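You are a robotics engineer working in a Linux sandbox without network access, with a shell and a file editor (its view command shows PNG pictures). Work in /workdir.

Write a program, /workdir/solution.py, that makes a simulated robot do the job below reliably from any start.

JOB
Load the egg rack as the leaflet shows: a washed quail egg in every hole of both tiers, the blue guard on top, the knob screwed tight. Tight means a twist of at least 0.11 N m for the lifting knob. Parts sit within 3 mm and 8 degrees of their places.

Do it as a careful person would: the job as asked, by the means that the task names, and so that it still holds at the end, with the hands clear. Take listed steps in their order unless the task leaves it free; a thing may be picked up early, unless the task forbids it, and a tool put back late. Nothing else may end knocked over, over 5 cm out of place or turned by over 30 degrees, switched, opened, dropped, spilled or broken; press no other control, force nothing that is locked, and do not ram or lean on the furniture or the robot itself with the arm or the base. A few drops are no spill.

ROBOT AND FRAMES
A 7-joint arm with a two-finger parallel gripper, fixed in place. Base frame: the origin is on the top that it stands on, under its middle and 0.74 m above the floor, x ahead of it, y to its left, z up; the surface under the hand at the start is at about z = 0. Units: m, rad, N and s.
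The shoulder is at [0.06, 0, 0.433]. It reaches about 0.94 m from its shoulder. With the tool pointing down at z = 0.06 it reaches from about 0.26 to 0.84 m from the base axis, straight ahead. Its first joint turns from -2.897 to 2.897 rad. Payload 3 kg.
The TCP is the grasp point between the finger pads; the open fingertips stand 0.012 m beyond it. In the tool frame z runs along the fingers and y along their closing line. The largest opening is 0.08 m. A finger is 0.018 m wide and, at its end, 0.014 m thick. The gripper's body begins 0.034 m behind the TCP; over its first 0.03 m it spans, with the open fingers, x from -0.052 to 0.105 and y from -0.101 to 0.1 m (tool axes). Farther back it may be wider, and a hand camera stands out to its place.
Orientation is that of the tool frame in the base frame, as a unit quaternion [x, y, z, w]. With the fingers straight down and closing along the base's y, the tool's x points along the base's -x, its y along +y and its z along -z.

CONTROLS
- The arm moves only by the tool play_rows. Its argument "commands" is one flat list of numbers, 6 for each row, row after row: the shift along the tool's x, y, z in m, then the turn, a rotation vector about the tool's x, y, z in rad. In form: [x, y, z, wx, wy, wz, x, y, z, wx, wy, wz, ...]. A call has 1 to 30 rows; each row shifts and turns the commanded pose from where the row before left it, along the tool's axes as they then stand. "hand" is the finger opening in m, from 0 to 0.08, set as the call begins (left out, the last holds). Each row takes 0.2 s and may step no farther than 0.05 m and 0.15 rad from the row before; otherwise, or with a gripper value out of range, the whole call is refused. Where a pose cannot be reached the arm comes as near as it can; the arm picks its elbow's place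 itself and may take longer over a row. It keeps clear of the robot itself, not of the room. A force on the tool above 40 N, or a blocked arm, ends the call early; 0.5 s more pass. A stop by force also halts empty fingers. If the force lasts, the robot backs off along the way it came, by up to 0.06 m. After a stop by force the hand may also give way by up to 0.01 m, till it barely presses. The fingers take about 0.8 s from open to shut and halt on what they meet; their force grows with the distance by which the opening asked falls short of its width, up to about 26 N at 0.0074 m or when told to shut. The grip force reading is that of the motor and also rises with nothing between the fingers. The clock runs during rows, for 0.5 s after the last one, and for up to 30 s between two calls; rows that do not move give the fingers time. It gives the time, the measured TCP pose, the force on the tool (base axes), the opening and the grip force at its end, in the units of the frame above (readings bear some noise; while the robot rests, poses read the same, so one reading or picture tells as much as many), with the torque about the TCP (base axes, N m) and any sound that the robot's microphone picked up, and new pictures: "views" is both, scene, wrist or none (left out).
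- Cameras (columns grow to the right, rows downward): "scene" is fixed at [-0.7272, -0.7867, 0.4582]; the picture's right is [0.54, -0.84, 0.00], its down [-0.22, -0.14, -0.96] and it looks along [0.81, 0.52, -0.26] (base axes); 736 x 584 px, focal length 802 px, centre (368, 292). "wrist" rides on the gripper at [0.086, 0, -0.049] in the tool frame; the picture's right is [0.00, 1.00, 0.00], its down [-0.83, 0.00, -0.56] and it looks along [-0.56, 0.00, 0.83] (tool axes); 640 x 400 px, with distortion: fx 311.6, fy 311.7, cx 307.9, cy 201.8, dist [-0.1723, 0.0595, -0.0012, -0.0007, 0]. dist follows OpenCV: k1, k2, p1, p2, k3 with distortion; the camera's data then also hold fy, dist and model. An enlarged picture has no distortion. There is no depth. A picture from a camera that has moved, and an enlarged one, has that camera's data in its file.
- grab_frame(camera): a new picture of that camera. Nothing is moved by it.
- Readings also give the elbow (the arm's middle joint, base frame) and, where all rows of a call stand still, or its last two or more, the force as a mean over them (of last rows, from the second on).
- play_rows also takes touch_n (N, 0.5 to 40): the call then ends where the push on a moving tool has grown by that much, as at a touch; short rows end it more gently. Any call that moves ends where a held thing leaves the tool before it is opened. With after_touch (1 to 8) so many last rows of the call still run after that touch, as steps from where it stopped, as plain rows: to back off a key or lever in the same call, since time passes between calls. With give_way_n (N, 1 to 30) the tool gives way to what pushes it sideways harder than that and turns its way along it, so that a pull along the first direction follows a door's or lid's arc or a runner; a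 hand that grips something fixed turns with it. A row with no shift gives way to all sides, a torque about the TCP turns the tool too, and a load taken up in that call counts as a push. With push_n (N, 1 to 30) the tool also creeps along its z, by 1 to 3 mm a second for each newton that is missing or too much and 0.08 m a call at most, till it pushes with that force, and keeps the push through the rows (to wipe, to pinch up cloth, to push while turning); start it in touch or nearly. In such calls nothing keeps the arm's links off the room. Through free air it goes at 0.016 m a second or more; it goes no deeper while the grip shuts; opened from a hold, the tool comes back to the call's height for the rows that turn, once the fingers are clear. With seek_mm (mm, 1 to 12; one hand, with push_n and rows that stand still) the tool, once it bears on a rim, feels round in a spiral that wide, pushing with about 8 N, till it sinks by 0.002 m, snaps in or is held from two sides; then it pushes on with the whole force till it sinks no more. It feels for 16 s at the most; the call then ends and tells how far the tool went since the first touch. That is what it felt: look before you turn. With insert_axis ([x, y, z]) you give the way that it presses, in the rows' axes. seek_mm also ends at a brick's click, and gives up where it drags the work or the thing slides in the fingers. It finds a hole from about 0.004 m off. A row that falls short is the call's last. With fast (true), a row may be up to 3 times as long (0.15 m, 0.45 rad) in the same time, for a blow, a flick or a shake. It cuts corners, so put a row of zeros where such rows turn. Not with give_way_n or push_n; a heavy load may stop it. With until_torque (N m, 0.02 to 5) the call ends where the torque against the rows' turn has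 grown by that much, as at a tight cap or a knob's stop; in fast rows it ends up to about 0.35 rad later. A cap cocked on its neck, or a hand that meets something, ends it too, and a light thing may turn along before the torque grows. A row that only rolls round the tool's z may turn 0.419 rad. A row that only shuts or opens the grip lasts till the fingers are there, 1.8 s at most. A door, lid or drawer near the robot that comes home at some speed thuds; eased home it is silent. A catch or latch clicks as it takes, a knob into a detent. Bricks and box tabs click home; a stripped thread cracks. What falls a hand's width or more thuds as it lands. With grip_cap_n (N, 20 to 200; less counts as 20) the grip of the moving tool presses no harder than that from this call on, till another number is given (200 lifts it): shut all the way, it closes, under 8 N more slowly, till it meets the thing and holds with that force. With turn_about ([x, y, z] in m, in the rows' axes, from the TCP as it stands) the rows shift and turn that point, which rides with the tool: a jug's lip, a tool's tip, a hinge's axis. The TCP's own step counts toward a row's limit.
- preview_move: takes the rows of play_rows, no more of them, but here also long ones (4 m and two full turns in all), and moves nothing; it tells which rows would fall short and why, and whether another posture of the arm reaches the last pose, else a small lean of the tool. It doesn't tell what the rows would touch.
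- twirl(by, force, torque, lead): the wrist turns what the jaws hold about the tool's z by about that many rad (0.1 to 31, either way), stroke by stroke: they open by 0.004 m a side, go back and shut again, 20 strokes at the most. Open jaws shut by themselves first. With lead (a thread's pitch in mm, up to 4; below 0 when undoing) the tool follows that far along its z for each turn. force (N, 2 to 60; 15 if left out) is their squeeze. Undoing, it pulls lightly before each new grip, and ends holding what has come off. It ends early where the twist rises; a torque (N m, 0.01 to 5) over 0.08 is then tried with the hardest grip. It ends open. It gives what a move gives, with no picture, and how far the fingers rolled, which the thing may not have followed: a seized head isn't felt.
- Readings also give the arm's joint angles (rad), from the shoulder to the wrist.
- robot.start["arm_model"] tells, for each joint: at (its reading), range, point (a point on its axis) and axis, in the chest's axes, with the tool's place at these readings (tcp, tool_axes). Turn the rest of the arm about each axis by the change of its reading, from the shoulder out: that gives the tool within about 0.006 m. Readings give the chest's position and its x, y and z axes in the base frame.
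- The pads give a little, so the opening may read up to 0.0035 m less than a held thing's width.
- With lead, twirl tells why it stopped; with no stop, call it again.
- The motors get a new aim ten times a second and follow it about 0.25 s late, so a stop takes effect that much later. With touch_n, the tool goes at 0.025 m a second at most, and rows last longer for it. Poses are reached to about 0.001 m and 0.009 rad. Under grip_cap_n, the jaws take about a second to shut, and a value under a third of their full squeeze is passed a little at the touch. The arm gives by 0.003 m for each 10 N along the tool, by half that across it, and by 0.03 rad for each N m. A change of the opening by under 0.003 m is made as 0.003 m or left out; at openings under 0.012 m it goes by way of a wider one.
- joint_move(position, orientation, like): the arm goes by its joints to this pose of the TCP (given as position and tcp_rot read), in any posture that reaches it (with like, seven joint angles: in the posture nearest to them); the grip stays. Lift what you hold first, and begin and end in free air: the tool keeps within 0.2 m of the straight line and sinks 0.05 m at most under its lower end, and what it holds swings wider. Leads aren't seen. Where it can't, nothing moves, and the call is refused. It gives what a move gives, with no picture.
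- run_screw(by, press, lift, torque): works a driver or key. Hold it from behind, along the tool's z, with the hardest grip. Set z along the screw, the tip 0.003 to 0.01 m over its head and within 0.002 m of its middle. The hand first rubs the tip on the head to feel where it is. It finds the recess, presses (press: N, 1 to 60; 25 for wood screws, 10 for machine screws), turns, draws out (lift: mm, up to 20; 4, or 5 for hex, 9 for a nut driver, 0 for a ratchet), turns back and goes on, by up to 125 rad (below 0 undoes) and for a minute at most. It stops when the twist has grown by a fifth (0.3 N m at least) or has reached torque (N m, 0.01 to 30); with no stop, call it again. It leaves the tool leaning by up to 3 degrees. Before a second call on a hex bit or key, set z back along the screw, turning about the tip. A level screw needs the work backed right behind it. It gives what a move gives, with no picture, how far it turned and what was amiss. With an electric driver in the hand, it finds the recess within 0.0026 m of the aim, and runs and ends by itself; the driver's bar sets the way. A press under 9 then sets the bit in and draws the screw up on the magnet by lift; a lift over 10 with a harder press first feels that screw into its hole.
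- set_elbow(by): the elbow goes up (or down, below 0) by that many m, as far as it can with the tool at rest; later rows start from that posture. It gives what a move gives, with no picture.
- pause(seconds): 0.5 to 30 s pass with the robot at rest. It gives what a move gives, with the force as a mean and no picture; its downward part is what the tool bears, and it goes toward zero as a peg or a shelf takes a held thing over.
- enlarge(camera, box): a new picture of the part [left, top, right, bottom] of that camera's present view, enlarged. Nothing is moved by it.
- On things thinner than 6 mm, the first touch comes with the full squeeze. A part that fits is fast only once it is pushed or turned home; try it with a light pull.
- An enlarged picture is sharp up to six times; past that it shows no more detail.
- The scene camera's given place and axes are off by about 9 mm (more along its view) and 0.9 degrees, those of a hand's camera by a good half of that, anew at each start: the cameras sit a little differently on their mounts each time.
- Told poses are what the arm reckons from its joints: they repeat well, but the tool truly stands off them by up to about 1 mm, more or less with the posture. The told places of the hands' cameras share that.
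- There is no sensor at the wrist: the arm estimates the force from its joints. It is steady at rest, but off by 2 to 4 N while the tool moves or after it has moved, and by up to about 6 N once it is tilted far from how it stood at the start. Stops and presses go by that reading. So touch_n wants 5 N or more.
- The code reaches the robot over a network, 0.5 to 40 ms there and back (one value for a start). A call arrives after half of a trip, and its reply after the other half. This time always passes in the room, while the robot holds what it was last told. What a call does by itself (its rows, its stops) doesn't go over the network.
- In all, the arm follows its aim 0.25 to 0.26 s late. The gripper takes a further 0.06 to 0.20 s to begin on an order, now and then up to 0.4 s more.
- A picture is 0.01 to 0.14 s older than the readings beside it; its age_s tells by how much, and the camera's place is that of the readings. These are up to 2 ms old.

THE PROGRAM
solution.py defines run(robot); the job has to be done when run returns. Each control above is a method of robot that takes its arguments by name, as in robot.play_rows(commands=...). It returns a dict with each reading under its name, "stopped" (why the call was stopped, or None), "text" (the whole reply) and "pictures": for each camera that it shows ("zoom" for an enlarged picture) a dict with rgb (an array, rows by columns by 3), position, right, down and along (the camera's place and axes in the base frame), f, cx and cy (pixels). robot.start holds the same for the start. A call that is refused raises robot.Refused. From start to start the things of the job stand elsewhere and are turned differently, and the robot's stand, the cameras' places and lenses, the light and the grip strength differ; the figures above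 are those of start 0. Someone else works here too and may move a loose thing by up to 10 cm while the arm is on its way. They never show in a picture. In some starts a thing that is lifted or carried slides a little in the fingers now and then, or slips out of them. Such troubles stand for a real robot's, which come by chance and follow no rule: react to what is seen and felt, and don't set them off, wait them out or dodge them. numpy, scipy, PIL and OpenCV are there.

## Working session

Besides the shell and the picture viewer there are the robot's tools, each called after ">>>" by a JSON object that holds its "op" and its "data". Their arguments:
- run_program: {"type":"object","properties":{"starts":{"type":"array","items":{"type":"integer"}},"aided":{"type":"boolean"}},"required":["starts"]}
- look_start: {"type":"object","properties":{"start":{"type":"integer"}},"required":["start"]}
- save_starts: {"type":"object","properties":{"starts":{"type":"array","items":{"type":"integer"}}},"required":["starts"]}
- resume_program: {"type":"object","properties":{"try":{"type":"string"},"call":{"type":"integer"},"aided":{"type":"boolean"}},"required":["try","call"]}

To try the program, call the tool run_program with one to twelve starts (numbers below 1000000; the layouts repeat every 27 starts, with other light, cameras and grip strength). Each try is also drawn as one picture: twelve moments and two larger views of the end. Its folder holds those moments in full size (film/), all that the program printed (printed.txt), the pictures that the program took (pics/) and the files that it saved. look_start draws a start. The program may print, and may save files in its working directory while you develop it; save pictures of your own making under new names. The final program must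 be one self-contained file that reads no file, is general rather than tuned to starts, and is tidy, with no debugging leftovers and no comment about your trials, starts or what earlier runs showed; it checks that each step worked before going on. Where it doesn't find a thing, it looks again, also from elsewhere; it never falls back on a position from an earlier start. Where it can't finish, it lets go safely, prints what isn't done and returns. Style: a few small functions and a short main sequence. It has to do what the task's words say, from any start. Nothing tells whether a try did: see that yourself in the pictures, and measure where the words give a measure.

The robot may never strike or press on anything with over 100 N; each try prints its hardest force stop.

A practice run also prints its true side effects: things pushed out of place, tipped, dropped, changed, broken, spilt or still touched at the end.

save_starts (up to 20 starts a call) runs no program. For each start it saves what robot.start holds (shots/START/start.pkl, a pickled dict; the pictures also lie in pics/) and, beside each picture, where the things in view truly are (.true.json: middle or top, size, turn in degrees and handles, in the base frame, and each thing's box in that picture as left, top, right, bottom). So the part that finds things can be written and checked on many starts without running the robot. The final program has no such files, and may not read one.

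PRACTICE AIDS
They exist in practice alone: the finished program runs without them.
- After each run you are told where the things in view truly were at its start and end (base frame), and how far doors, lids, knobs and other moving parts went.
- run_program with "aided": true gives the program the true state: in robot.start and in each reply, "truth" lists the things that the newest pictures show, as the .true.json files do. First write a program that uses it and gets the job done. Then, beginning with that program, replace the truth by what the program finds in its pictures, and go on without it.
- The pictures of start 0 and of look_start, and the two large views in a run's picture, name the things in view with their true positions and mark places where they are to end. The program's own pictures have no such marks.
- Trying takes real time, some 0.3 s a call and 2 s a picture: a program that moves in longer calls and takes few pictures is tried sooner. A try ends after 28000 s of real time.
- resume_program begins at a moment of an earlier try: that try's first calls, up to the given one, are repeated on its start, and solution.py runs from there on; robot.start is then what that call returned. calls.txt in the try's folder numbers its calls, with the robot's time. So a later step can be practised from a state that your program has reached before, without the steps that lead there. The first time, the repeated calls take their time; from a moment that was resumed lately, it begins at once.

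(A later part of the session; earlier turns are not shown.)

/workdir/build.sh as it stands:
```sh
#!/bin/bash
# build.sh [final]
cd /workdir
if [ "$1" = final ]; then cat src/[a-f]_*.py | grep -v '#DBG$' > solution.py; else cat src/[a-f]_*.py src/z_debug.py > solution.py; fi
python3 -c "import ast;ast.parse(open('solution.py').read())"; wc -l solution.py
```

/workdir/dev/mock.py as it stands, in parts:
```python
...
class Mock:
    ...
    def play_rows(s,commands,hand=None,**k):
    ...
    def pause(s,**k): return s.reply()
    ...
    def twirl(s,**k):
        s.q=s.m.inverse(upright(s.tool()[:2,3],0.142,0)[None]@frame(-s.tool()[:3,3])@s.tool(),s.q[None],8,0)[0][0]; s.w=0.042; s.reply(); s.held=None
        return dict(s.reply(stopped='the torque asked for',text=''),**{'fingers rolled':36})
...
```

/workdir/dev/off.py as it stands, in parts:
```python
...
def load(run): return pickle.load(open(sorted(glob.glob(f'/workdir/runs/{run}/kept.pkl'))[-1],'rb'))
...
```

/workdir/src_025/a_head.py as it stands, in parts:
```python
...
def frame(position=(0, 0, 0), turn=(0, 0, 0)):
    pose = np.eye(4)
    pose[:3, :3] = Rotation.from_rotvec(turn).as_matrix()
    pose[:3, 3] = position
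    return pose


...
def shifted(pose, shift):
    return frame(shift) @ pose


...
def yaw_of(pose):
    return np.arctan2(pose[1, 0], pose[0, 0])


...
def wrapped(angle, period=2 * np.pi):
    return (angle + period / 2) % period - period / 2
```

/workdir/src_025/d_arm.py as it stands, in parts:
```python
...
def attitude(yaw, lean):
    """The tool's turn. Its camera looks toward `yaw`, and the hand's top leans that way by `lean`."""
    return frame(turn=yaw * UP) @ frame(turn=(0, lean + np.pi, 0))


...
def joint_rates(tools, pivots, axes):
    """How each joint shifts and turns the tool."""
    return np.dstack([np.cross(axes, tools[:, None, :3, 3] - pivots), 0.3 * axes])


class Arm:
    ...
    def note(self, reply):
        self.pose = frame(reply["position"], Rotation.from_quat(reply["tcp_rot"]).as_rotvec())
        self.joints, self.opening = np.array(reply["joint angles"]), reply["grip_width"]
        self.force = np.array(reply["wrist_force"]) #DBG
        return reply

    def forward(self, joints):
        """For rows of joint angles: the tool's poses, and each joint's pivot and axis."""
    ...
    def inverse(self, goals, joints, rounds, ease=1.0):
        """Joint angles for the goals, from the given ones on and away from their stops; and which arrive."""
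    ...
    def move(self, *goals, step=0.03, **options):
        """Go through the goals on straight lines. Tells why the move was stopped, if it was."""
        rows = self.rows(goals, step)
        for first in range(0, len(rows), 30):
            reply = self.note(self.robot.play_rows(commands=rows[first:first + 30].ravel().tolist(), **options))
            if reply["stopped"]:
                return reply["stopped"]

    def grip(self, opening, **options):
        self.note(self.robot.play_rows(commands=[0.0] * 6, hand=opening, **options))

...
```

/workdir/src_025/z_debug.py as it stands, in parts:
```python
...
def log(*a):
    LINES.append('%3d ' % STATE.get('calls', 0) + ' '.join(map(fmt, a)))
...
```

>>> {"op": "resume_program", "data": {"try": "026_start57", "call": 689, "aided": true}}

```text
start 57: the program ran to its end; ended at 1197 s after 292 calls; force stops 0; side effects: none; picture: runs/033_start57/film.png
truly, at the start (base frame, m): egg rack foot middle [0.463, 0.278, 0.067], turned -88.0 degrees; egg tier middle [0.641, 0.237, 0.027], turned 2.0 degrees; washed quail egg middle [0.165, 0.215, 0.03], turned 0.0 degrees; washed quail egg middle [0.217, 0.215, 0.03], turned 90.0 degrees; washed quail egg middle [0.268, 0.216, 0.03], turned -180.0 degrees; washed quail egg middle [0.321, 0.216, 0.03], turned -90.0 degrees; washed quail egg middle [0.165, 0.267, 0.03], turned 0.0 degrees; washed quail egg middle [0.216, 0.267, 0.03], turned 90.0 degrees; egg tier middle [0.801, 0.243, 0.027], turned 2.0 degrees; washed quail egg middle [0.268, 0.268, 0.03], turned 180.0 degrees; washed quail egg middle [0.32, 0.268, 0.03], turned -90.0 degrees; washed quail egg middle [0.164, 0.319, 0.03], turned 0.0 degrees; washed quail egg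 middle [0.216, 0.319, 0.03], turned 90.0 degrees; washed quail egg middle [0.268, 0.32, 0.03], turned 180.0 degrees; washed quail egg middle [0.32, 0.32, 0.03], turned -90.0 degrees; orange spacer middle [0.733, 0.377, 0.018], turned 102.0 degrees
truly, at the end (base frame, m): egg rack foot middle [0.462, 0.278, 0.067], turned -108.0 degrees; egg tier middle [0.462, 0.278, 0.041], turned 71.0 degrees; washed quail egg middle [0.507, 0.286, 0.084], turned -115.0 degrees; washed quail egg middle [0.493, 0.243, 0.085], turned 5.0 degrees; washed quail egg middle [0.507, 0.286, 0.035], turned 107.0 degrees; washed quail egg middle [0.477, 0.321, 0.084], turned -117.0 degrees; washed quail egg middle [0.432, 0.313, 0.084], turned 157.0 degrees; egg tier middle [0.462, 0.278, 0.089], turned 71.0 degrees; washed quail egg middle [0.477, 0.321, 0.035], turned 153.0 degrees; washed quail egg middle [0.447, 0.234, 0.035], turned 156.0 degrees; washed quail egg middle [0.447, 0.234, 0.085], turned -36.0 degrees; washed quail egg middle [0.417, 0.269, 0.084], turned 157.0 degrees; washed quail egg middle [0.492, 0.243, 0.035], turned 108.0 degrees; blue egg guard middle [0.463, 0.278, 0.114], turned 11.0 degrees; lifting knob middle [0.462, 0.278, 0.137], turned -82.0 degrees; green egg board middle [0.243, 0.271, 0.016], turned 0.0 degrees
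push z 147.8 yaw -107.5   fz 8.3 tz 0.03 0.003+-0.02 rack -88.0 rel 79.0
roll z 147.7 yaw -112.8   fz 7.5 tz 0.1 0.050+-0.02 rack -88.0 rel 75.0
roll z 147.6 yaw -118.2   fz 6.8 tz 0.1 0.075+-0.01 rack -88.0 rel 69.0
roll z 147.5 yaw -123.1   fz 7.9 tz 0.15 0.024+-0.04 rack -88.0 rel 65.0
roll z 147.4 yaw -128.0   fz 8.1 tz 0.15 0.062+-0.04 rack -88.0 rel 60.0
roll z 147.4 yaw -133.2   fz 5.9 tz 0.13 0.017+-0.05 rack -88.0 rel 55.0
roll z 147.3 yaw -138.3   fz 4.9 tz 0.19 0.044+-0.04 rack -88.0 rel 50.0
roll z 147.2 yaw -143.4   fz 4.8 tz 0.2 0.092+-0.09 rack -88.0 rel 45.0
roll z 147.1 yaw -148.4   fz 6.3 tz 0.43 0.138+-0.11 rack -88.0 rel 41.0
roll z 146.8 yaw -153.4   fz 3.9 tz 0.34 0.061+-0.09 rack -88.0 rel 37.0
roll z 146.2 yaw -158.4   fz 5.3 tz 0.29 0.074+-0.08 rack -88.0 rel 33.0
roll z 145.6 yaw -163.7   fz 5.2 tz 0.54 0.214+-0.14 rack -88.0 rel 29.0
roll z 145.3 yaw -169.0   fz 3.6 tz 0.36 0.140+-0.08 rack -89.0 rel 27.0
roll z 144.5 yaw -174.5   fz 0.9 tz 0.16 0.110+-0.15 rack -91.0 rel 26.0
roll z 144.3 yaw -179.5   fz 1.0 tz 0.11 0.048+-0.12 rack -95.0 rel 27.0
roll z 144.3 yaw 175.1   fz 1.5 tz 0.19 -0.112+-0.06 rack -95.0 rel 26.0
roll z 144.2 yaw 169.8   fz 0.9 tz 0.01 -0.021+-0.08 rack -97.0 rel 27.0
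roll z 144.2 yaw 164.9   fz 1.1 tz 0.33 0.069+-0.06 rack -97.0 rel 26.0
roll z 144.1 yaw 159.6   fz 2.5 tz 0.07 -0.046+-0.07 rack -100.0 rel 27.0
roll z 144.3 yaw 154.3   fz 0.4 tz 0.2 0.030+-0.05 rack -104.0 rel 26.0
roll z 144.2 yaw 149.7   fz 1.5 tz 0.25 0.032+-0.08 rack -108.0 rel 26.0
open z 144.5 yaw 149.3   fz 0.6 tz -0.11 -0.103+-0.00 rack -108.0 rel 26.0
```

```bash
cd /workdir && cat > dev/tw.py <<'EOF'
import numpy as np
def rows(robot, r, n, **k):
    return robot.play_rows(commands=list(r) * n, **k)
def sweep(robot, tag, n=6):
    out = []
    for axis, step, key in ((0, 0.001, 'wrist_force'), (1, 0.001, 'wrist_force'), (5, 0.05, 'ft_torque')):
        means = []
        for sign in (1, -1):
            r = [0.0] * 6; r[axis] = sign * step
            rows(robot, r, 2)
            v = np.array([rows(robot, r, 1)[key] for _ in range(n)])
            means.append(v.mean(0))
        out.append(np.round((means[0] - means[1]) / 2, 3))
    print(tag, *out, 'fz', robot.pause(seconds=1.0)['wrist_force'])
def run(robot):
    for _ in range(2):
        robot.twirl(by=31, torque=0.19, lead=1.0)
    robot.twirl(by=2.3, torque=0.19, lead=1.0)
    q7 = robot.pause(seconds=0.5)['joint angles'][6]
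    robot.play_rows(commands=[0, 0, 0, 0, 0, (-1.0 - q7) / 8] * 8, hand=0.07)
    rows(robot, [0, 0, -0.002, 0, 0, 0], 5); print('free up', robot.pause(seconds=1.0)['wrist_force'])
    rows(robot, [0, 0, 0.001, 0, 0, 0], 2); print('free down', robot.pause(seconds=1.0)['wrist_force'])
    rows(robot, [0, 0, 0.002, 0, 0, 0], 4)
    sweep(robot, 'free')
    robot.play_rows(commands=[0, 0, 0, 0, 0, 0] * 2, hand=0.0, grip_cap_n=200)
    rows(robot, [0, 0, 0, 0, 0, 0.1], 10)
    sweep(robot, 'drag')
    rows(robot, [0, 0, -0.002, 0, 0, 0], 5); r = robot.pause(seconds=1.0); print('held up', r['wrist_force'], r['position'])
    rows(robot, [0, 0, 0.001, 0, 0, 0], 2); r = robot.pause(seconds=1.0); print('held down', r['wrist_force'], r['position'])
    print([(x['name'], x['foot_top_z']) for x in robot.grab_frame(camera='scene')['truth'] if 'foot' in x['name']])
    rows(robot, [0, 0, 0.002, 0, 0, 0], 4)
    robot.play_rows(commands=[0] * 12, hand=0.05)
EOF
cp dev/tw.py solution.py
```

```text
(no output)
```

>>> {"op": "resume_program", "data": {"try": "026_start57", "call": 689, "aided": true}}

```text
start 57: the program ran to its end; ended at 1029 s after 105 calls; force stops 0; side effects: none; picture: runs/034_start57/film.png
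truly, at the start (base frame, m): egg rack foot middle [0.463, 0.278, 0.067], turned -88.0 degrees; egg tier middle [0.641, 0.237, 0.027], turned 2.0 degrees; washed quail egg middle [0.165, 0.215, 0.03], turned 0.0 degrees; washed quail egg middle [0.217, 0.215, 0.03], turned 90.0 degrees; washed quail egg middle [0.268, 0.216, 0.03], turned -180.0 degrees; washed quail egg middle [0.321, 0.216, 0.03], turned -90.0 degrees; washed quail egg middle [0.165, 0.267, 0.03], turned 0.0 degrees; washed quail egg middle [0.216, 0.267, 0.03], turned 90.0 degrees; egg tier middle [0.801, 0.243, 0.027], turned 2.0 degrees; washed quail egg middle [0.268, 0.268, 0.03], turned 180.0 degrees; washed quail egg middle [0.32, 0.268, 0.03], turned -90.0 degrees; washed quail egg middle [0.164, 0.319, 0.03], turned 0.0 degrees; washed quail egg middle [0.216, 0.319, 0.03], turned 90.0 degrees; washed quail egg middle [0.268, 0.32, 0.03], turned 180.0 degrees; washed quail egg middle [0.32, 0.32, 0.03], turned -90.0 degrees; orange spacer middle [0.733, 0.377, 0.018], turned 102.0 degrees
truly, at the end (base frame, m): egg rack foot middle [0.462, 0.278, 0.067], turned -107.0 degrees; egg tier middle [0.462, 0.278, 0.041], turned 71.0 degrees; washed quail egg middle [0.507, 0.287, 0.085], turned -109.0 degrees; washed quail egg middle [0.493, 0.244, 0.085], turned 2.0 degrees; washed quail egg middle [0.507, 0.287, 0.035], turned 108.0 degrees; washed quail egg middle [0.477, 0.322, 0.084], turned -114.0 degrees; washed quail egg middle [0.431, 0.312, 0.085], turned 165.0 degrees; egg tier middle [0.462, 0.278, 0.089], turned 71.0 degrees; washed quail egg middle [0.477, 0.321, 0.035], turned 154.0 degrees; washed quail egg middle [0.447, 0.234, 0.036], turned 164.0 degrees; washed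 quail egg middle [0.448, 0.234, 0.085], turned -37.0 degrees; washed quail egg middle [0.417, 0.269, 0.085], turned 166.0 degrees; washed quail egg middle [0.492, 0.243, 0.035], turned 112.0 degrees; blue egg guard middle [0.462, 0.278, 0.114], turned 12.0 degrees; lifting knob middle [0.462, 0.278, 0.137], turned -67.0 degrees; green egg board middle [0.243, 0.271, 0.016], turned 0.0 degrees
free up [-0.8, -0.2, -0.4]
free down [0.1, 0.0, -1.2]
free [-0.292 -0.3   -0.158] [-0.2    0.067  0.35 ] [-0.038  0.031  0.062] fz [0.2, -0.1, 0.0]
drag [ 1.733  0.967 -0.267] [ 1.533 -2.458  0.6  ] [ 0.    -0.039  0.253] fz [0.0, -2.3, 1.2]
held up [-0.9, -1.2, -12.9] [0.4621, 0.2776, 0.1583]
held down [0.2, -0.5, -13.5] [0.4622, 0.2777, 0.1562]
[('egg rack foot', [0.008, 0.143])]
```

```bash
cd /workdir && cat > dev/tw.py <<'EOF'
import numpy as np
from scipy.spatial.transform import Rotation as R
def show(r, p0):
    m = R.from_quat(r['tcp_rot']).as_matrix()
    print(np.round((np.array(r['position']) - p0) * 1000, 1), np.round(np.degrees(m[:2, 2]), 1), 'yaw %.0f' % np.degrees(np.arctan2(m[1, 0], m[0, 0])), np.round(r['joint angles'], 2), 't %.1f' % r['time'], r['stopped'] or '')
def run(robot):
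    r = robot.play_rows(commands=[0] * 12, hand=0.05)
    p0 = np.array(r['position'])
    show(r, p0)
    print([l for l in r['text'].split('\n') if 'allow' in l], robot.start['arm_model']['range'])
    for sign, n in ((1, 7), (-1, 9)):
        for k in range(n):
            show(robot.play_rows(commands=[0, 0, 0, 0, 0, 0.4 * sign]), p0)
    for sign in (1, -1, 1, -1):
        show(robot.play_rows(commands=[0, 0, 0, 0, 0, 0.2 * sign] * 13), p0)
EOF
cp dev/tw.py solution.py
```

```text
(no output)
```

>>> {"op": "resume_program", "data": {"try": "026_start103", "call": 620, "aided": true}}

```text
start 103: the program ran to its end; ended at 771 s after 21 calls; force stops 0; side effects: none; picture: runs/035_start103/film.png
truly, at the start (base frame, m): egg rack foot middle [0.351, 0.077, 0.067], turned -65.0 degrees; egg tier middle [0.256, -0.115, 0.027], turned -90.0 degrees; washed quail egg middle [0.214, 0.378, 0.03], turned -90.0 degrees; washed quail egg middle [0.214, 0.326, 0.03], turned 0.0 degrees; washed quail egg middle [0.214, 0.274, 0.03], turned 90.0 degrees; washed quail egg middle [0.214, 0.222, 0.03], turned 180.0 degrees; washed quail egg middle [0.266, 0.378, 0.03], turned -90.0 degrees; washed quail egg middle [0.266, 0.326, 0.03], turned 0.0 degrees; egg tier middle [0.256, -0.275, 0.027], turned -90.0 degrees; washed quail egg middle [0.266, 0.274, 0.03], turned 90.0 degrees; washed quail egg middle [0.266, 0.222, 0.03], turned 180.0 degrees; washed quail egg middle [0.318, 0.378, 0.03], turned -90.0 degrees; washed quail egg middle [0.318, 0.326, 0.03], turned 0.0 degrees; washed quail egg middle [0.318, 0.274, 0.03], turned 90.0 degrees; washed quail egg middle [0.318, 0.222, 0.03], turned 180.0 degrees; orange spacer middle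 [0.357, -0.339, 0.018], turned -9.0 degrees
truly, at the end (base frame, m): egg rack foot middle [0.363, 0.11, 0.067], turned -65.0 degrees; egg tier middle [0.364, 0.11, 0.041], turned 54.0 degrees; washed quail egg middle [0.346, 0.152, 0.085], turned 67.0 degrees; washed quail egg middle [0.409, 0.105, 0.084], turned 178.0 degrees; washed quail egg middle [0.318, 0.115, 0.035], turned 0.0 degrees; washed quail egg middle [0.345, 0.152, 0.036], turned 18.0 degrees; egg tier middle [0.364, 0.11, 0.09], turned -127.0 degrees; washed quail egg middle [0.336, 0.073, 0.085], turned -25.0 degrees; washed quail egg middle [0.382, 0.068, 0.085], turned -175.0 degrees; washed quail egg middle [0.39, 0.148, 0.036], turned -125.0 degrees; washed quail egg middle [0.318, 0.116, 0.085], turned 28.0 degrees; washed quail egg middle [0.391, 0.147, 0.085], turned 15.0 degrees; blue egg guard middle [0.364, 0.11, 0.114], turned -66.0 degrees; lifting knob middle [0.363, 0.11, 0.143], turned 120.0 degrees; green egg board middle [0.269, 0.302, 0.016], turned -90.0 degrees; egg rack leaflet middle [0.592, -0.026, 0.133], turned -88.0 degrees
[0. 0. 0.] [0.3 0.7] yaw -119 [ 0.22  0.13  0.11  2.94 -0.05  0.07 -0.68] t 747.1 
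["joints allow a turn about the tool's z of: [3.665, -3.84]"] [[-2.86234, 2.86234], [-1.72788, 1.72788], [-2.86234, 2.86234], [0.10472, 3.03687], [-2.86234, 2.86234], [-0.57596, 3.12414], [-3.64774, 2.07694]]
[-0.2  0.1 -0.1] [0.1 0.7] yaw -143 [ 0.32  0.13  0.04  2.94  0.06  0.07 -0.35] t 747.8 
[-0.3  0.  -0.1] [0.4 0.6] yaw -166 [ 0.42  0.13 -0.03  2.94  0.16  0.07 -0.02] t 748.5 
[ 0.  -0.4 -0.1] [0.1 0.7] yaw 171 [ 0.5   0.13 -0.09  2.93  0.26  0.08  0.3 ] t 749.3 
[0.1 0.  0. ] [0.4 0.6] yaw 148 [ 0.6   0.13 -0.16  2.93  0.35  0.08  0.64] t 750.0 
[ 0.5 -0.4  0. ] [0.3 0.9] yaw 125 [ 0.68  0.14 -0.21  2.92  0.46  0.09  0.96] t 750.8 
[ 0.3 -0.4 -0.2] [0.  0.6] yaw 103 [ 0.78  0.14 -0.3   2.91  0.51  0.1   1.32] t 751.5 
[ 0.3 -0.5 -0.4] [0.2 0.5] yaw 80 [ 0.87  0.15 -0.36  2.91  0.6   0.1   1.67] t 752.2 
[0.  0.2 0.1] [0.3 0.8] yaw 103 [ 0.76  0.14 -0.28  2.92  0.53  0.09  1.31] t 753.0 
[ 0.1  0.3 -0.1] [-0.   0.7] yaw 126 [ 0.67  0.14 -0.21  2.92  0.44  0.09  0.97] t 753.7 
[ 0.3  0.  -0.1] [0.  0.9] yaw 149 [ 0.56  0.13 -0.12  2.92  0.36  0.08  0.62] t 754.4 
[ 0.1  0.2 -0.3] [0.  0.7] yaw 172 [ 0.48  0.13 -0.07  2.93  0.24  0.08  0.3 ] t 755.1 
[ 0.2 -0.2  0.1] [0.4 0.9] yaw -165 [ 0.37  0.13  0.01  2.94  0.15  0.07 -0.03] t 755.9 
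[ 0.2 -0.1 -0.1] [0.1 0.5] yaw -142 [ 0.3   0.13  0.05  2.94  0.02  0.07 -0.33] t 756.6 
[0.3 0.2 0. ] [0.3 0.7] yaw -119 [ 0.19  0.13  0.13  2.94 -0.09  0.07 -0.66] t 757.3 
[0.4 0.1 0.1] [0.5 0.9] yaw -96 [ 0.09  0.13  0.2   2.94 -0.2   0.07 -0.98] t 758.0 
[ 0.5 -0.3  0.1] [0.3 0.4] yaw -73 [ 0.01  0.13  0.24  2.93 -0.33  0.08 -1.28] t 758.8 
[ 0.1 -0.5  0.1] [0.3 0.6] yaw 137 [ 0.6   0.13 -0.16  2.92  0.36  0.08  0.84] t 761.9 
[0.1 0.  0. ] [0.3 0.8] yaw -73 [ 0.01  0.13  0.25  2.93 -0.28  0.08 -1.33] t 765.1 
[0.1 0.3 0.4] [0.4 0.6] yaw 137 [ 0.62  0.13 -0.18  2.92  0.38  0.08  0.82] t 768.2 
[-0.1 -0.6  0.5] [0.5 0.6] yaw -73 [-0.01  0.13  0.26  2.93 -0.32  0.08 -1.29] t 771.3
```

```bash
cd /workdir && for f in runs/0*/log.txt; do grep -E "^ *[0-9]+ +twirl.*(asked|nothing|hard|limit)" $f | sed -E 's/.*\) ([0-9.]+) (.*)/\1 \2/' | cut -c1-30 | sed "s|^|$(basename $(dirname $f)) |"; done | awk '{printf "%s:%s%s ", substr($1,1,3) substr($1,10), $2, ($4=="twist"?"":"(" $3 $4 $5 ")")}'; echo; grep -c "binds" runs/*/log.txt | grep -v ":0"; grep -h "lowered knob" runs/0*/log.txt | awk '{print $6}' | tr -d ']' | sort -n | tr '\n' ' '
```

```text
0150:36.69 01511:37.05 0153:37.07 0154:37.30 0159:37.23 01810:36.74 01812:37.09 01813:37.24 01815:36.67 01816:36.69 01820:37.79 01822:37.98 01823:37.24 02129:37.14 02132:36.86 02135:36.69 02141:37.59 02142:37.07 02144:37.03 02145:37.19 02146:37.26 02148:37.12 02151:37.66 02152:5.76(theforceon) 02152:37.35 02153:37.44 02229:37.12 02242:37.47 02245:37.09 02248:36.95 02252:37.51 02257:1.92(thegripshut) 02257:1.92(thejawsare) 02257:1.92(thejawsare) 02257:1.92(thejawsare) 02257:1.92(thejawsare) 02257:1.92(thejawsare) 02260:37.33 02263:37.16 02266:37.24 02275:36.95 02510:37.26 02512:36.74 0252:37.44 0255:37.87 02557:37.09 026100:37.16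 026101:37.77 026102:36.97 026103:37.35 026104:37.37 026105:37.16 026106:37.07 02635:36.69 02657:37.09 02670:36.70 02698:37.58 
-0.40 -0.29 -0.05 0.01 0.03 0.06 0.08 0.16 0.17 0.18 0.20 0.21 0.24 0.26 0.28 0.30 0.34 0.44 0.45 0.50 0.51 0.52 0.53 0.53 0.56 0.59 0.60 0.63 0.70 0.73 0.91 1.20 4.43 5.18 5.54 5.94 6.10 9.13 
```

```bash
cd /workdir && cat > dev/tw_tail.py <<'EOF'

def tr(robot):
    t = robot.grab_frame(camera='scene')['truth'] + robot.grab_frame(camera='wrist')['truth']
    y = {x['name']: x for x in t}
    a, b = y['egg rack foot'], y['lifting knob']
    return 'rack %s %s rel %s z %s tilt %s' % (a['centre'][:2], a['yaw'], (b['yaw'] - a['yaw']) % 360, b['foot_top_z'][0], b['tilt']), a['yaw']
def run(robot):
    arm = Arm(robot)
    arm.grip(0.046)
    print(tr(robot)[0])
    start = shifted(attitude(yaw_of(arm.pose) + np.pi - 0.8, 0), np.r_[arm.pose[:2, 3], 0.1273 + 0.010 + 0.012])
    start = shifted(attitude(np.arctan2(-arm.pose[0, 1], arm.pose[1, 1]) + 0.8, 0), start[:3, 3])
    turned, yaw = 0, tr(robot)[1]
    arm.move(start)
    for k in range(40):
        angle = np.clip(36 - turned, 10 * DEG, 2.0)
        arm.grip(0.0, grip_cap_n=200)
        was = arm.pose
        stop = arm.move(start @ frame((0, 0, 0.0005 + 0.00016 * angle), angle * UP), step=0.01, **({'until_torque': 0.2} if angle > 0.2 else {}))
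        turned += wrapped(yaw_of(was) - yaw_of(arm.pose))
        f = arm.force
        arm.grip(0.046)
        arm.move(start)
        text, now = tr(robot)
        print('%.2f' % turned, (stop or '')[:30], f, text)
        if angle < 0.2 and wrapped((yaw - now) * DEG) > 3 * DEG: break
        yaw = now
    if STRIP:
        arm.grip(0.0, grip_cap_n=200)
        for k in range(4):
            r = robot.play_rows(commands=[0, 0, 0.001, 0, 0, 0] * (4 if k == 0 else 1) + [0, 0, 0.0003, 0, 0, 0.05] * 6)
            print('strip', r['wrist_force'], r['ft_torque'], r.get('heard'), tr(robot)[0])
        arm.grip(0.046)
STRIP = True
EOF
cat src/[a-d]_*.py src/z_debug.py | sed '/^real_run = run/,$d' > solution.py; cat dev/tw_tail.py >> solution.py
```

```text
(no output)
```

>>> {"op": "resume_program", "data": {"try": "026_start103", "call": 620, "aided": true}}

```text
start 103: the program ran to its end; ended at 1016 s after 206 calls; force stops 2, the hardest at 43 N; side effects: none; picture: runs/036_start103/film.png
truly, at the start (base frame, m): egg rack foot middle [0.351, 0.077, 0.067], turned -65.0 degrees; egg tier middle [0.256, -0.115, 0.027], turned -90.0 degrees; washed quail egg middle [0.214, 0.378, 0.03], turned -90.0 degrees; washed quail egg middle [0.214, 0.326, 0.03], turned 0.0 degrees; washed quail egg middle [0.214, 0.274, 0.03], turned 90.0 degrees; washed quail egg middle [0.214, 0.222, 0.03], turned 180.0 degrees; washed quail egg middle [0.266, 0.378, 0.03], turned -90.0 degrees; washed quail egg middle [0.266, 0.326, 0.03], turned 0.0 degrees; egg tier middle [0.256, -0.275, 0.027], turned -90.0 degrees; washed quail egg middle [0.266, 0.274, 0.03], turned 90.0 degrees; washed quail egg middle [0.266, 0.222, 0.03], turned 180.0 degrees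; washed quail egg middle [0.318, 0.378, 0.03], turned -90.0 degrees; washed quail egg middle [0.318, 0.326, 0.03], turned 0.0 degrees; washed quail egg middle [0.318, 0.274, 0.03], turned 90.0 degrees; washed quail egg middle [0.318, 0.222, 0.03], turned 180.0 degrees; orange spacer middle [0.357, -0.339, 0.018], turned -9.0 degrees
truly, at the end (base frame, m): egg rack foot middle [0.363, 0.111, 0.067], turned -77.0 degrees; egg tier middle [0.363, 0.111, 0.041], turned 43.0 degrees; washed quail egg middle [0.354, 0.156, 0.085], turned 54.0 degrees; washed quail egg middle [0.406, 0.097, 0.084], turned 167.0 degrees; washed quail egg middle [0.319, 0.125, 0.035], turned -12.0 degrees; washed quail egg middle [0.353, 0.156, 0.036], turned 8.0 degrees; egg tier middle [0.363, 0.111, 0.089], turned -139.0 degrees; washed quail egg middle [0.329, 0.081, 0.085], turned -38.0 degrees; washed quail egg middle [0.372, 0.066, 0.084], turned 170.0 degrees; washed quail egg middle [0.397, 0.143, 0.035], turned -142.0 degrees; washed quail egg middle [0.319, 0.126, 0.085], turned 22.0 degrees; washed quail egg middle [0.398, 0.142, 0.085], turned -4.0 degrees; blue egg guard middle [0.363, 0.111, 0.114], turned -78.0 degrees; lifting knob middle [0.363, 0.111, 0.137], turned 95.0 degrees; green egg board middle [0.269, 0.302, 0.016], turned -90.0 degrees; egg rack leaflet middle [0.592, -0.026, 0.133], turned -88.0 degrees
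0.11] -66.0 rel 322.0 z 0.126 tilt 0
12.20  [ 0.3 -0.1  3.4] rack [0.364, 0.11] -66.0 rel 207.0 z 0.126 tilt 0
14.21  [ 0.8 -2.3  8.2] rack [0.364, 0.11] -66.0 rel 92.0 z 0.126 tilt 0
16.21  [ 2.3 -0.6 -2.7] rack [0.364, 0.11] -66.0 rel 337.0 z 0.125 tilt 0
17.95 stopped in row 17: the torque  [ 2.7 -1.  -1. ] rack [0.364, 0.11] -66.0 rel 238.0 z 0.125 tilt 0
18.17 stopped in row 3: the torque g [ 3.1 -1.  -0.5] rack [0.364, 0.11] -66.0 rel 225.0 z 0.125 tilt 0
19.11 stopped in row 9: the torque g [ 2.2 -0.5  1. ] rack [0.364, 0.11] -66.0 rel 172.0 z 0.125 tilt 0
21.11  [ 1.1 -1.5  0.6] rack [0.364, 0.11] -66.0 rel 57.0 z 0.124 tilt 0
23.11  [ 2.5  0.1 -0.3] rack [0.364, 0.11] -66.0 rel 302.0 z 0.124 tilt 0
23.21 stopped in row 3: the torque g [-3.2 -0.2 11.1] rack [0.363, 0.11] -66.0 rel 297.0 z 0.124 tilt 0
25.21  [-3.4 -2.4  4.4] rack [0.363, 0.11] -66.0 rel 182.0 z 0.124 tilt 0
27.21  [ 0.7 -0.6 -4.6] rack [0.363, 0.11] -66.0 rel 67.0 z 0.123 tilt 0
29.22  [-5.8 -3.7 10.3] rack [0.363, 0.11] -66.0 rel 312.0 z 0.123 tilt 0
29.85 stopped in row 7: the torque g [ 1.5 -0.3  0.5] rack [0.363, 0.11] -66.0 rel 277.0 z 0.123 tilt 0
31.84  [-4.9 -0.3  0.9] rack [0.364, 0.111] -67.0 rel 163.0 z 0.123 tilt 0
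33.80 stopped in row 17: the torque  [-1.6 -0.4  0.1] rack [0.363, 0.111] -67.0 rel 50.0 z 0.122 tilt 0
35.80  [-2.4 -3.   0. ] rack [0.365, 0.11] -66.0 rel 294.0 z 0.122 tilt 0
36.00  [ 6.4  0.7 -0.2] rack [0.364, 0.11] -67.0 rel 284.0 z 0.122 tilt 0
36.17  [-0.8  0.1 -0.1] rack [0.363, 0.109] -68.0 rel 275.0 z 0.122 tilt 0
36.35  [-5.   0.   4.9] rack [0.362, 0.109] -68.0 rel 265.0 z 0.122 tilt 0
36.52  [ 0.1  0.7 -0.2] rack [0.365, 0.111] -70.0 rel 257.0 z 0.122 tilt 0
36.52 stopped in row 1: the force on [ 5.3 -0.2 -3. ] rack [0.363, 0.11] -69.0 rel 256.0 z 0.122 tilt 0
36.69  [-5.5 -4.2 17.8] rack [0.363, 0.111] -69.0 rel 245.0 z 0.122 tilt 0
36.86  [-0.8  0.7 -7.5] rack [0.364, 0.113] -72.0 rel 239.0 z 0.122 tilt 0
37.05  [ 7.4 -3.8 -0.1] rack [0.363, 0.112] -72.0 rel 228.0 z 0.122 tilt 0
37.23  [ 2.1 -1.  -7.8] rack [0.364, 0.111] -77.0 rel 223.0 z 0.122 tilt 0
strip [-2.5, -3.1, 14.1] [-0.04, 0.5, 0.16] None rack [0.363, 0.111] -77.0 rel 205.0 z 0.122 tilt 0
strip [-8.9, 0.5, 31.1] [0.15, 0.79, 0.44] None rack [0.363, 0.111] -77.0 rel 189.0 z 0.122 tilt 0
strip [2.1, 1.4, -1.3] [-0.3, 0.17, 0.31] None rack [0.362, 0.111] -75.0 rel 186.0 z 0.122 tilt 0
strip [-5.3, -2.4, 19.6] [-0.31, 0.36, 0.71] None rack [0.363, 0.111] -77.0 rel 172.0 z 0.122 tilt 0
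```

```bash
cd /workdir && cat > dev/rel.py <<'EOF'
import pickle, glob, sys, re, numpy as np
for d in sorted(sum((glob.glob('/workdir/runs/' + g) for g in sys.argv[1:]), [])):
    try: K = pickle.load(open(d + '/kept.pkl', 'rb'))['kept']
    except Exception: continue
    L = open(d + '/log.txt').read()
    m = re.findall(r'^ *(\d+) +lowered knob', L, re.M)
    if not m or 'twirl' not in L and 'stroke' not in L: continue
    call = int(m[-1])
    def get(ks):
        out = {}
        for k in ks:
            for x in k['truth'] or []: out[x['name']] = x['yaw']
        return out.get('egg rack foot'), out.get('lifting knob')
    a = get([k for k in K if k['call'] <= call][-3:]); b = get([k for k in K if k['call'] > call])
    if None in a + b: continue
    rel = ((a[1] - a[0]) - (b[1] - b[0]) + 180) % 360 - 180
    print(d.split('/')[-1], 'past 6 turns %.0f' % rel, 'rack turned %.0f' % ((b[0] - a[0] + 180) % 360 - 180), end=' | ')
EOF
python3 dev/rel.py '018_*' '021_*' '022_*' '026_*'
```

```text
(no output)
```

```bash
cd /workdir && python3 - <<'EOF'
import pickle
K=pickle.load(open('runs/026_start57/kept.pkl','rb'))['kept']
for k in K[-5:]: print(k['call'], [(x['name'],x['yaw']) for x in k['truth'] if 'egg ' not in x['name'][-4:] and 'quail' not in x['name']])
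EOF
ls runs/026_start57/pics | tail -3; ls runs/026_start57/film | tail -4; tail -5 runs/026_start57/log.txt
```

```text
675 [('egg rack foot', -88.0), ('egg tier', 91.0), ('egg tier', 91.0), ('orange spacer', -167.0)]
684 [('egg rack foot', -88.0), ('egg tier', 91.0), ('egg tier', 91.0), ('orange spacer', -167.0)]
686 [('egg rack foot', -88.0), ('egg tier', 91.0), ('egg tier', 91.0), ('orange spacer', -167.0)]
697 [('egg rack foot', -88.0), ('egg tier', 91.0), ('egg tier', 91.0), ('orange spacer', -168.0)]
700 [('egg rack foot', -88.0), ('egg tier', 91.0), ('egg tier', 91.0), ('orange spacer', -168.0)]
751_zoom.png
754_wrist.json
754_wrist.png
08_573s.png
09_671s.png
10_785s.png
11_950s.png
691 NOTE twirl ['fingers rolled: 15.708', 'strokes: 6'] [462.60 278.30 147.60]
691   twirl (462.6 278.3 147.6 y68.5 t0.3) 34.73 None
692 NOTE twirl ['fingers rolled: 2.356', 'strokes: 3', 'stopped: the twist at the wrist rose to the torque asked for'] [462.10 278.90 146.50]
692   twirl (462.1 278.9 146.5 y151.6 t0.3) 37.09 the twist at the wrist rose to the torque asked for
697 placed knob [0.28 -0.38 0.00] 0.83 pic 123
```

```bash
cd /workdir && cat > dev/tw_tail.py <<'EOF'

def tr(robot):
    t = robot.grab_frame(camera='scene')['truth'] + robot.grab_frame(camera='wrist')['truth']
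    y = {x['name']: x for x in t}
    a, b = y['egg rack foot'], y['lifting knob']
    return 'rack %s %s rel %s' % (a['centre'][:2], a['yaw'], (b['yaw'] - a['yaw']) % 360), a['yaw']
def run(robot):
    arm = Arm(robot)
    arm.grip(0.046)
    start = shifted(attitude(np.arctan2(-arm.pose[0, 1], arm.pose[1, 1]) + 0.8, 0), np.r_[arm.pose[:2, 3], 0.1273 + 0.010 + 0.012])
    turned = 0
    arm.move(start)
    print(tr(robot)[0])
    for k in range(22):
        r = arm.note(robot.twirl(by=2.0, force=8, torque=0.19, lead=2.0))
        turned += r['fingers rolled']
        off = np.round((arm.pose - start)[:3, 3] * 1000, 1)
        arm.move(start)
        if k % 4 == 0 or k > 16 or r['stopped']: print('%.2f' % turned, r['strokes'], (r['stopped'] or '')[:30], off, 'q7 %.1f t %.0f' % (r['joint angles'][6], r['time']), tr(robot)[0])
        if r['stopped']: break
    for push in PUSHES:
        r = arm.note(robot.play_rows(commands=[0] * 6 + [0, 0, push, 0, 0, 0] + [0, 0, 0.0002, 0, 0, 0.13] * 2, hand=0.0, grip_cap_n=200))
        arm.grip(0.046); arm.move(start)
        print('hard', push, r['wrist_force'], r['ft_torque'][2], r.get('heard') or '', (r['stopped'] or '')[:30], tr(robot)[0])
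PUSHES = [0.002] * 4 + [0.004] * 2 + [0.007] * 3 + [0.009] * 3
EOF
cat src/[a-d]_*.py src/z_debug.py | sed '/^real_run = run/,$d' > solution.py; cat dev/tw_tail.py >> solution.py
```

```text
(no output)
```

>>> {"op": "resume_program", "data": {"try": "026_start57", "call": 689, "aided": true}}

```text
start 57: the program ran to its end; ended at 1080 s after 116 calls; force stops 0; side effects: none; picture: runs/037_start57/film.png
truly, at the start (base frame, m): egg rack foot middle [0.463, 0.278, 0.067], turned -88.0 degrees; egg tier middle [0.641, 0.237, 0.027], turned 2.0 degrees; washed quail egg middle [0.165, 0.215, 0.03], turned 0.0 degrees; washed quail egg middle [0.217, 0.215, 0.03], turned 90.0 degrees; washed quail egg middle [0.268, 0.216, 0.03], turned -180.0 degrees; washed quail egg middle [0.321, 0.216, 0.03], turned -90.0 degrees; washed quail egg middle [0.165, 0.267, 0.03], turned 0.0 degrees; washed quail egg middle [0.216, 0.267, 0.03], turned 90.0 degrees; egg tier middle [0.801, 0.243, 0.027], turned 2.0 degrees; washed quail egg middle [0.268, 0.268, 0.03], turned 180.0 degrees; washed quail egg middle [0.32, 0.268, 0.03], turned -90.0 degrees; washed quail egg middle [0.164, 0.319, 0.03], turned 0.0 degrees; washed quail egg middle [0.216, 0.319, 0.03], turned 90.0 degrees; washed quail egg middle [0.268, 0.32, 0.03], turned 180.0 degrees; washed quail egg middle [0.32, 0.32, 0.03], turned -90.0 degrees; orange spacer middle [0.733, 0.377, 0.018], turned 102.0 degrees
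truly, at the end (base frame, m): egg rack foot middle [0.462, 0.278, 0.067], turned -87.0 degrees; egg tier middle [0.462, 0.278, 0.041], turned 91.0 degrees; washed quail egg middle [0.501, 0.302, 0.084], turned -90.0 degrees; washed quail egg middle [0.503, 0.257, 0.085], turned 23.0 degrees; washed quail egg middle [0.501, 0.302, 0.035], turned 128.0 degrees; egg tier middle [0.462, 0.279, 0.089], turned 91.0 degrees; washed quail egg middle [0.463, 0.232, 0.036], turned -178.0 degrees; washed quail egg middle [0.463, 0.233, 0.085], turned -17.0 degrees; washed quail egg middle [0.423, 0.255, 0.085], turned -176.0 degrees; washed quail egg middle [0.502, 0.256, 0.035], turned 132.0 degrees; blue egg guard middle [0.462, 0.278, 0.114], turned 32.0 degrees; lifting knob middle [0.462, 0.278, 0.137], turned -58.0 degrees; green egg board middle [0.243, 0.271, 0.016], turned 0.0 degrees; tier board middle [0.719, 0.305, 0.016], turned 2.0 degrees; egg rack leaflet middle [0.484, 0.595, 0.133], turned 8.0 degrees
rack [0.463, 0.278] -88.0 rel 40.0
2.01 2  [0.1 0.  0.1] q7 0.3 t 800 rack [0.463, 0.278] -88.0 rel 285.0
10.04 2  [ 0.4  0.2 -0.4] q7 0.5 t 848 rack [0.463, 0.278] -88.0 rel 186.0
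18.06 2  [ 0.2  0.2 -0.6] q7 0.5 t 896 rack [0.463, 0.278] -88.0 rel 87.0
26.09 2  [ 0.3  0.1 -0.2] q7 0.5 t 945 rack [0.463, 0.278] -88.0 rel 348.0
34.12 2  [ 0.4  0.2 -0.3] q7 0.5 t 994 rack [0.463, 0.278] -88.0 rel 249.0
36.13 2  [ 0.2  0.  -1.2] q7 0.5 t 1006 rack [0.463, 0.278] -88.0 rel 134.0
37.23 3 the twist at the wrist rose to [ 0.4 -0.1 -0.2] q7 0.0 t 1024 rack [0.463, 0.278] -88.0 rel 52.0
hard 0.002 [-2.2, -4.2, 8.4] 0.45   rack [0.463, 0.278] -88.0 rel 38.0
hard 0.002 [-1.2, -1.0, 6.0] 0.6   rack [0.463, 0.278] -88.0 rel 33.0
hard 0.002 [-3.3, -0.6, 4.5] 0.54   rack [0.463, 0.278] -88.0 rel 32.0
hard 0.002 [-0.7, -1.9, 4.2] 0.44   rack [0.463, 0.278] -88.0 rel 31.0
hard 0.004 [-1.9, 0.5, 7.0] 0.5   rack [0.463, 0.278] -88.0 rel 31.0
hard 0.004 [-0.1, 1.0, 7.8] 0.54   rack [0.463, 0.278] -88.0 rel 31.0
hard 0.007 [-1.8, -1.7, 13.4] 0.52   rack [0.462, 0.278] -87.0 rel 30.0
hard 0.007 [-3.8, -4.1, 18.8] 0.26   rack [0.462, 0.278] -87.0 rel 30.0
hard 0.007 [-2.4, -6.6, 14.7] 0.5   rack [0.462, 0.278] -87.0 rel 30.0
hard 0.009 [-1.6, -4.9, 16.5] 0.46   rack [0.462, 0.278] -87.0 rel 29.0
hard 0.009 [-2.9, -5.7, 15.4] 0.37   rack [0.462, 0.278] -87.0 rel 29.0
hard 0.009 [-6.5, -4.9, 19.8] 0.5   rack [0.462, 0.278] -87.0 rel 29.0
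```

>>> {"op": "resume_program", "data": {"try": "026_start103", "call": 620, "aided": true}}

```text
start 103: the program ran to its end; ended at 1051 s after 120 calls; force stops 1, the hardest at 45 N; side effects: none; picture: runs/038_start103/film.png
truly, at the start (base frame, m): egg rack foot middle [0.351, 0.077, 0.067], turned -65.0 degrees; egg tier middle [0.256, -0.115, 0.027], turned -90.0 degrees; washed quail egg middle [0.214, 0.378, 0.03], turned -90.0 degrees; washed quail egg middle [0.214, 0.326, 0.03], turned 0.0 degrees; washed quail egg middle [0.214, 0.274, 0.03], turned 90.0 degrees; washed quail egg middle [0.214, 0.222, 0.03], turned 180.0 degrees; washed quail egg middle [0.266, 0.378, 0.03], turned -90.0 degrees; washed quail egg middle [0.266, 0.326, 0.03], turned 0.0 degrees; egg tier middle [0.256, -0.275, 0.027], turned -90.0 degrees; washed quail egg middle [0.266, 0.274, 0.03], turned 90.0 degrees; washed quail egg middle [0.266, 0.222, 0.03], turned 180.0 degrees; washed quail egg middle [0.318, 0.378, 0.03], turned -90.0 degrees; washed quail egg middle [0.318, 0.326, 0.03], turned 0.0 degrees; washed quail egg middle [0.318, 0.274, 0.03], turned 90.0 degrees; washed quail egg middle [0.318, 0.222, 0.03], turned 180.0 degrees; orange spacer middle [0.357, -0.339, 0.018], turned -9.0 degrees
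truly, at the end (base frame, m): egg rack foot middle [0.362, 0.117, 0.067], turned -107.0 degrees; egg tier middle [0.362, 0.117, 0.041], turned 13.0 degrees; washed quail egg middle [0.318, 0.107, 0.036], turned 88.0 degrees; washed quail egg middle [0.377, 0.161, 0.085], turned 27.0 degrees; washed quail egg middle [0.393, 0.083, 0.084], turned 137.0 degrees; washed quail egg middle [0.331, 0.151, 0.035], turned -41.0 degrees; washed quail egg middle [0.376, 0.161, 0.036], turned -22.0 degrees; egg tier middle [0.362, 0.117, 0.089], turned -168.0 degrees; washed quail egg middle [0.318, 0.108, 0.085], turned -70.0 degrees; washed quail egg middle [0.348, 0.074, 0.084], turned 138.0 degrees; washed quail egg middle [0.332, 0.151, 0.085], turned -7.0 degrees; washed quail egg middle [0.407, 0.127, 0.084], turned -38.0 degrees; blue egg guard middle [0.362, 0.117, 0.114], turned -108.0 degrees; lifting knob middle [0.362, 0.117, 0.137], turned 55.0 degrees; green egg board middle [0.269, 0.302, 0.016], turned -90.0 degrees; egg rack leaflet middle [0.592, -0.026, 0.133], turned -88.0 degrees
rack [0.363, 0.11] -65.0 rel 185.0
2.01 2  [-0.6 -0.5 -0.6] q7 0.4 t 757 rack [0.363, 0.11] -65.0 rel 69.0
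10.04 2  [-0.7 -0.2 -0.3] q7 0.4 t 806 rack [0.364, 0.11] -65.0 rel 331.0
18.06 2  [-0.5 -0.4 -0.3] q7 0.5 t 856 rack [0.364, 0.11] -65.0 rel 232.0
26.09 2  [-1.5 -0.7  0.6] q7 0.5 t 905 rack [0.361, 0.109] -68.0 rel 136.0
34.12 2  [-8.3 -3.3 -0. ] q7 0.5 t 954 rack [0.355, 0.107] -72.0 rel 50.0
36.13 2  [-9.5 -1.2 -1. ] q7 0.5 t 966 rack [0.354, 0.108] -74.0 rel 327.0
38.13 2  [-8.7 -1.5  0.4] q7 0.5 t 979 rack [0.356, 0.109] -74.0 rel 212.0
38.52 2 the twist at the wrist rose to [-7.6 -2.3 -0.7] q7 -0.7 t 997 rack [0.356, 0.108] -92.0 rel 203.0
hard 0.002 [3.9, 4.1, -0.4] 0.36   rack [0.364, 0.116] -104.0 rel 202.0
hard 0.002 [1.5, -7.1, 11.5] 0.14   rack [0.363, 0.115] -106.0 rel 189.0
hard 0.002 [-1.0, -3.6, 10.8] 0.62   rack [0.362, 0.114] -107.0 rel 177.0
hard 0.002 [-4.0, 0.5, 11.9] 0.33   rack [0.363, 0.115] -110.0 rel 169.0
hard 0.004 [-2.8, -3.4, 17.0] 0.64   rack [0.363, 0.115] -110.0 rel 169.0
hard 0.004 [-5.9, -3.0, 15.2] 0.49   rack [0.363, 0.116] -112.0 rel 169.0
hard 0.007 [-4.9, -4.6, 21.8] 0.52   rack [0.363, 0.116] -112.0 rel 168.0
hard 0.007 [-5.9, -5.4, 21.0] 0.23   rack [0.363, 0.116] -112.0 rel 168.0
hard 0.007 [-8.1, -5.2, 20.2] 0.59   rack [0.363, 0.116] -112.0 rel 168.0
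hard 0.009 [-7.0, -4.5, 25.1] 0.41   rack [0.363, 0.116] -112.0 rel 168.0
hard 0.009 [-10.3, -9.7, 27.4] 0.55   rack [0.363, 0.116] -112.0 rel 168.0
hard 0.009 [-0.5, -2.2, 2.1] 0.2  stopped in row 4: the force on rack [0.362, 0.117] -107.0 rel 162.0
```

```bash
cd /workdir && ./build.sh >/dev/null && cat > /tmp/sv.py <<'EOF'
import pickle, re, sys, numpy as np, glob
sys.path.insert(0,'/workdir')
import solution as S
class R: pass
for d in sorted(glob.glob('/workdir/runs/026_*')+glob.glob('/workdir/runs/022_*')):
    L=open(d+'/log.txt').read()
    if 'twirl' not in L: continue
    r=R(); r.start=pickle.load(open(d+'/kept.pkl','rb'))['start']; arm=S.Arm(r)
    q=np.array(re.findall(r' place [\d.]+ \[(.*?)\]',L)[-1].split(),float)
    tw=[np.array(x.split()[:3],float) for x in re.findall(r' twirl \((.*?)\)',L)]
    T=arm.forward(q[None])[0]; T[0,2,3]=0.15
    q=arm.inverse(T,q[None],10,0.3)[0]
    sv=np.linalg.svd(S.joint_rates(*arm.forward(q)),compute_uv=False)[0,-1]
    alt=[]
    for e in (0.6,1.0,1.4):
        q2=q.copy(); q2[0,0]+=e; q2[0,2]-=e; q2[0,4]+=0.7*e; q2[0,1]+=0.2*e
        q2=arm.inverse(T,q2,20,0.0)[0]
        alt.append('%.2f:%.3f'%(q2[0,2],np.linalg.svd(S.joint_rates(*arm.forward(q2)),compute_uv=False)[0,-1]))
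    print(d[-12:],np.round(q[0],2),'sv %.3f'%sv,'reach %.3f'%np.linalg.norm(T[0,:2,3]-S.SHOULDER),'drift %.1f'%np.linalg.norm(tw[-1][:2]-T[0,:2,3]*1000),alt)
EOF
python3 /tmp/sv.py
```

```text
/022_start29 [ 0.36  0.19  0.    2.84  0.02  0.12 -1.57] sv 0.046 reach 0.356 drift 2.3 ['-0.30:0.041', '-0.51:0.041', '-0.65:0.044']
/022_start42 [-0.51  0.14 -0.    2.93  0.    0.08  1.23] sv 0.035 reach 0.323 drift 4.6 ['-0.29:0.030', '-0.48:0.030', '-0.54:0.031']
/022_start45 [ 0.59  0.25  0.    2.7   0.    0.2  -0.81] sv 0.064 reach 0.398 drift 0.7 ['-0.36:0.060', '-0.58:0.060', '-0.76:0.066']
/022_start48 [ 0.89  0.29  0.    2.62  0.01  0.23 -1.56] sv 0.073 reach 0.426 drift 2.3 ['-0.36:0.068', '-0.58:0.070', '-0.77:0.077']
/022_start52 [ 0.41  0.15 -0.    2.9   0.    0.1   0.06] sv 0.038 reach 0.330 drift 10.2 ['-0.30:0.033', '-0.49:0.033', '-0.57:0.034']
/022_start57 [ 0.61  0.4  -0.    2.41 -0.    0.32  0.43] sv 0.095 reach 0.492 drift 7.5 ['-0.37:0.092', '-0.60:0.095', '-0.79:0.103']
/022_start60 [ 0.28  0.16 -0.01  2.89 -0.06  0.07  0.32] sv 0.037 reach 0.338 drift 3.9 ['-0.24:0.033', '-0.40:0.032', '-0.45:0.032']
/022_start63 [-0.2   0.13 -0.    2.94 -0.02  0.08  0.52] sv 0.034 reach 0.320 drift 0.3 ['-0.28:0.029', '-0.46:0.029', '-0.52:0.029']
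/022_start66 [ 0.99  0.24  0.    2.72  0.    0.19 -0.05] sv 0.062 reach 0.392 drift 3.3 ['-0.35:0.057', '-0.57:0.058', '-0.75:0.063']
/022_start75 [ 0.89  0.29 -0.    2.62 -0.    0.24 -1.56] sv 0.074 reach 0.424 drift 2.4 ['-0.37:0.070', '-0.59:0.071', '-0.77:0.078']
026_start100 [0.86 0.27 0.   2.65 0.   0.23 0.5 ] sv 0.070 reach 0.414 drift 6.2 ['-0.36:0.066', '-0.59:0.067', '-0.77:0.074']
026_start101 [ 0.37  0.15 -0.    2.91 -0.    0.08 -0.5 ] sv 0.036 reach 0.329 drift 11.9 ['-0.26:0.031', '-0.45:0.031', '-0.51:0.032']
026_start102 [ 0.89  0.29  0.    2.62  0.01  0.24 -1.55] sv 0.074 reach 0.424 drift 2.7 ['-0.37:0.070', '-0.60:0.071', '-0.78:0.079']
026_start103 [ 0.35  0.14 -0.    2.92 -0.    0.07 -0.7 ] sv 0.034 reach 0.326 drift 18.9 ['-0.25:0.030', '-0.43:0.030', '-0.48:0.030']
026_start104 [-0.19  0.25  0.    2.69  0.    0.2  -1.41] sv 0.066 reach 0.401 drift 2.9 ['-0.36:0.061', '-0.58:0.062', '-0.76:0.068']
026_start105 [ 0.74  0.14  0.    2.92  0.    0.08 -0.83] sv 0.035 reach 0.323 drift 1.4 ['-0.29:0.031', '-0.48:0.030', '-0.54:0.031']
026_start106 [ 0.49  0.14 -0.    2.93  0.    0.08  0.14] sv 0.035 reach 0.323 drift 1.7 ['-0.29:0.030', '-0.48:0.030', '-0.54:0.031']
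/026_start35 [-2.06 -0.64  1.92  2.83  1.48  0.59  1.8 ] sv 0.078 reach 0.310 drift 0.2 ['2.01:0.060', '-0.59:0.027', '-0.60:0.027']
/026_start57 [ 0.6   0.4   0.    2.41  0.01  0.33 -0.8 ] sv 0.096 reach 0.490 drift 3.1 ['-0.38:0.093', '-0.62:0.097', '-0.80:0.106']
/026_start70 [-2.04 -0.64  1.91  2.83  1.48  0.62  1.81] sv 0.080 reach 0.307 drift 2.9 ['2.00:0.060', '-0.54:0.027', '-0.55:0.027']
/026_start98 [ 1.68  0.48 -1.11  2.81  1.32  0.43  1.42] sv 0.061 reach 0.320 drift 3.9 ['-1.14:0.065', '-2.86:0.025', '-2.86:0.025']
```

```bash
cd /workdir && cat > dev/tw_tail.py <<'EOF'

def tr(robot):
    t = robot.grab_frame(camera='scene')['truth'] + robot.grab_frame(camera='wrist')['truth']
    y = {x['name']: x for x in t}
    a, b = y['egg rack foot'], y['lifting knob']
    return 'rack %s %s rel %s eggs %s' % (a['centre'][:2], a['yaw'], (b['yaw'] - a['yaw']) % 360, max(x['tilt'] for x in t if 'quail' in x['name']))
def run(robot):
    arm = Arm(robot)
    arm.grip(0.046)
    start = shifted(attitude(np.arctan2(-arm.pose[0, 1], arm.pose[1, 1]) + 0.8, 0), np.r_[arm.pose[:2, 3], 0.1273 + 0.010 + 0.012])
    turned, out = 0, []
    arm.move(start)
    print(tr(robot))
    while turned < 39:
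        angle = np.clip(37 - turned, 20 * DEG, 2.0)
        arm.grip(0.0, grip_cap_n=20)
        r = arm.note(robot.play_rows(commands=arm.rows([start @ frame((0, 0, PRESS)), start @ frame((0, 0, PRESS + 0.00016 * angle + 0.0005), angle * UP)]).ravel().tolist()))
        turned += wrapped(yaw_of(start) - yaw_of(arm.pose))
        arm.grip(0.046)
        arm.move(start)
        if turned > 35.5 or r['stopped'] or 19 < turned < 21: print('%.2f' % turned, (r['stopped'] or '')[:30], r['wrist_force'], r['ft_torque'][2], tr(robot))
        else: out.append('%.0f/%.2f' % (r['wrist_force'][2], r['ft_torque'][2]))
    print(*out)
PRESS = 0.003
EOF
cat src/[a-d]_*.py src/z_debug.py | sed '/^real_run = run/,$d' > solution.py; cat dev/tw_tail.py >> solution.py
```

```text
(no output)
```

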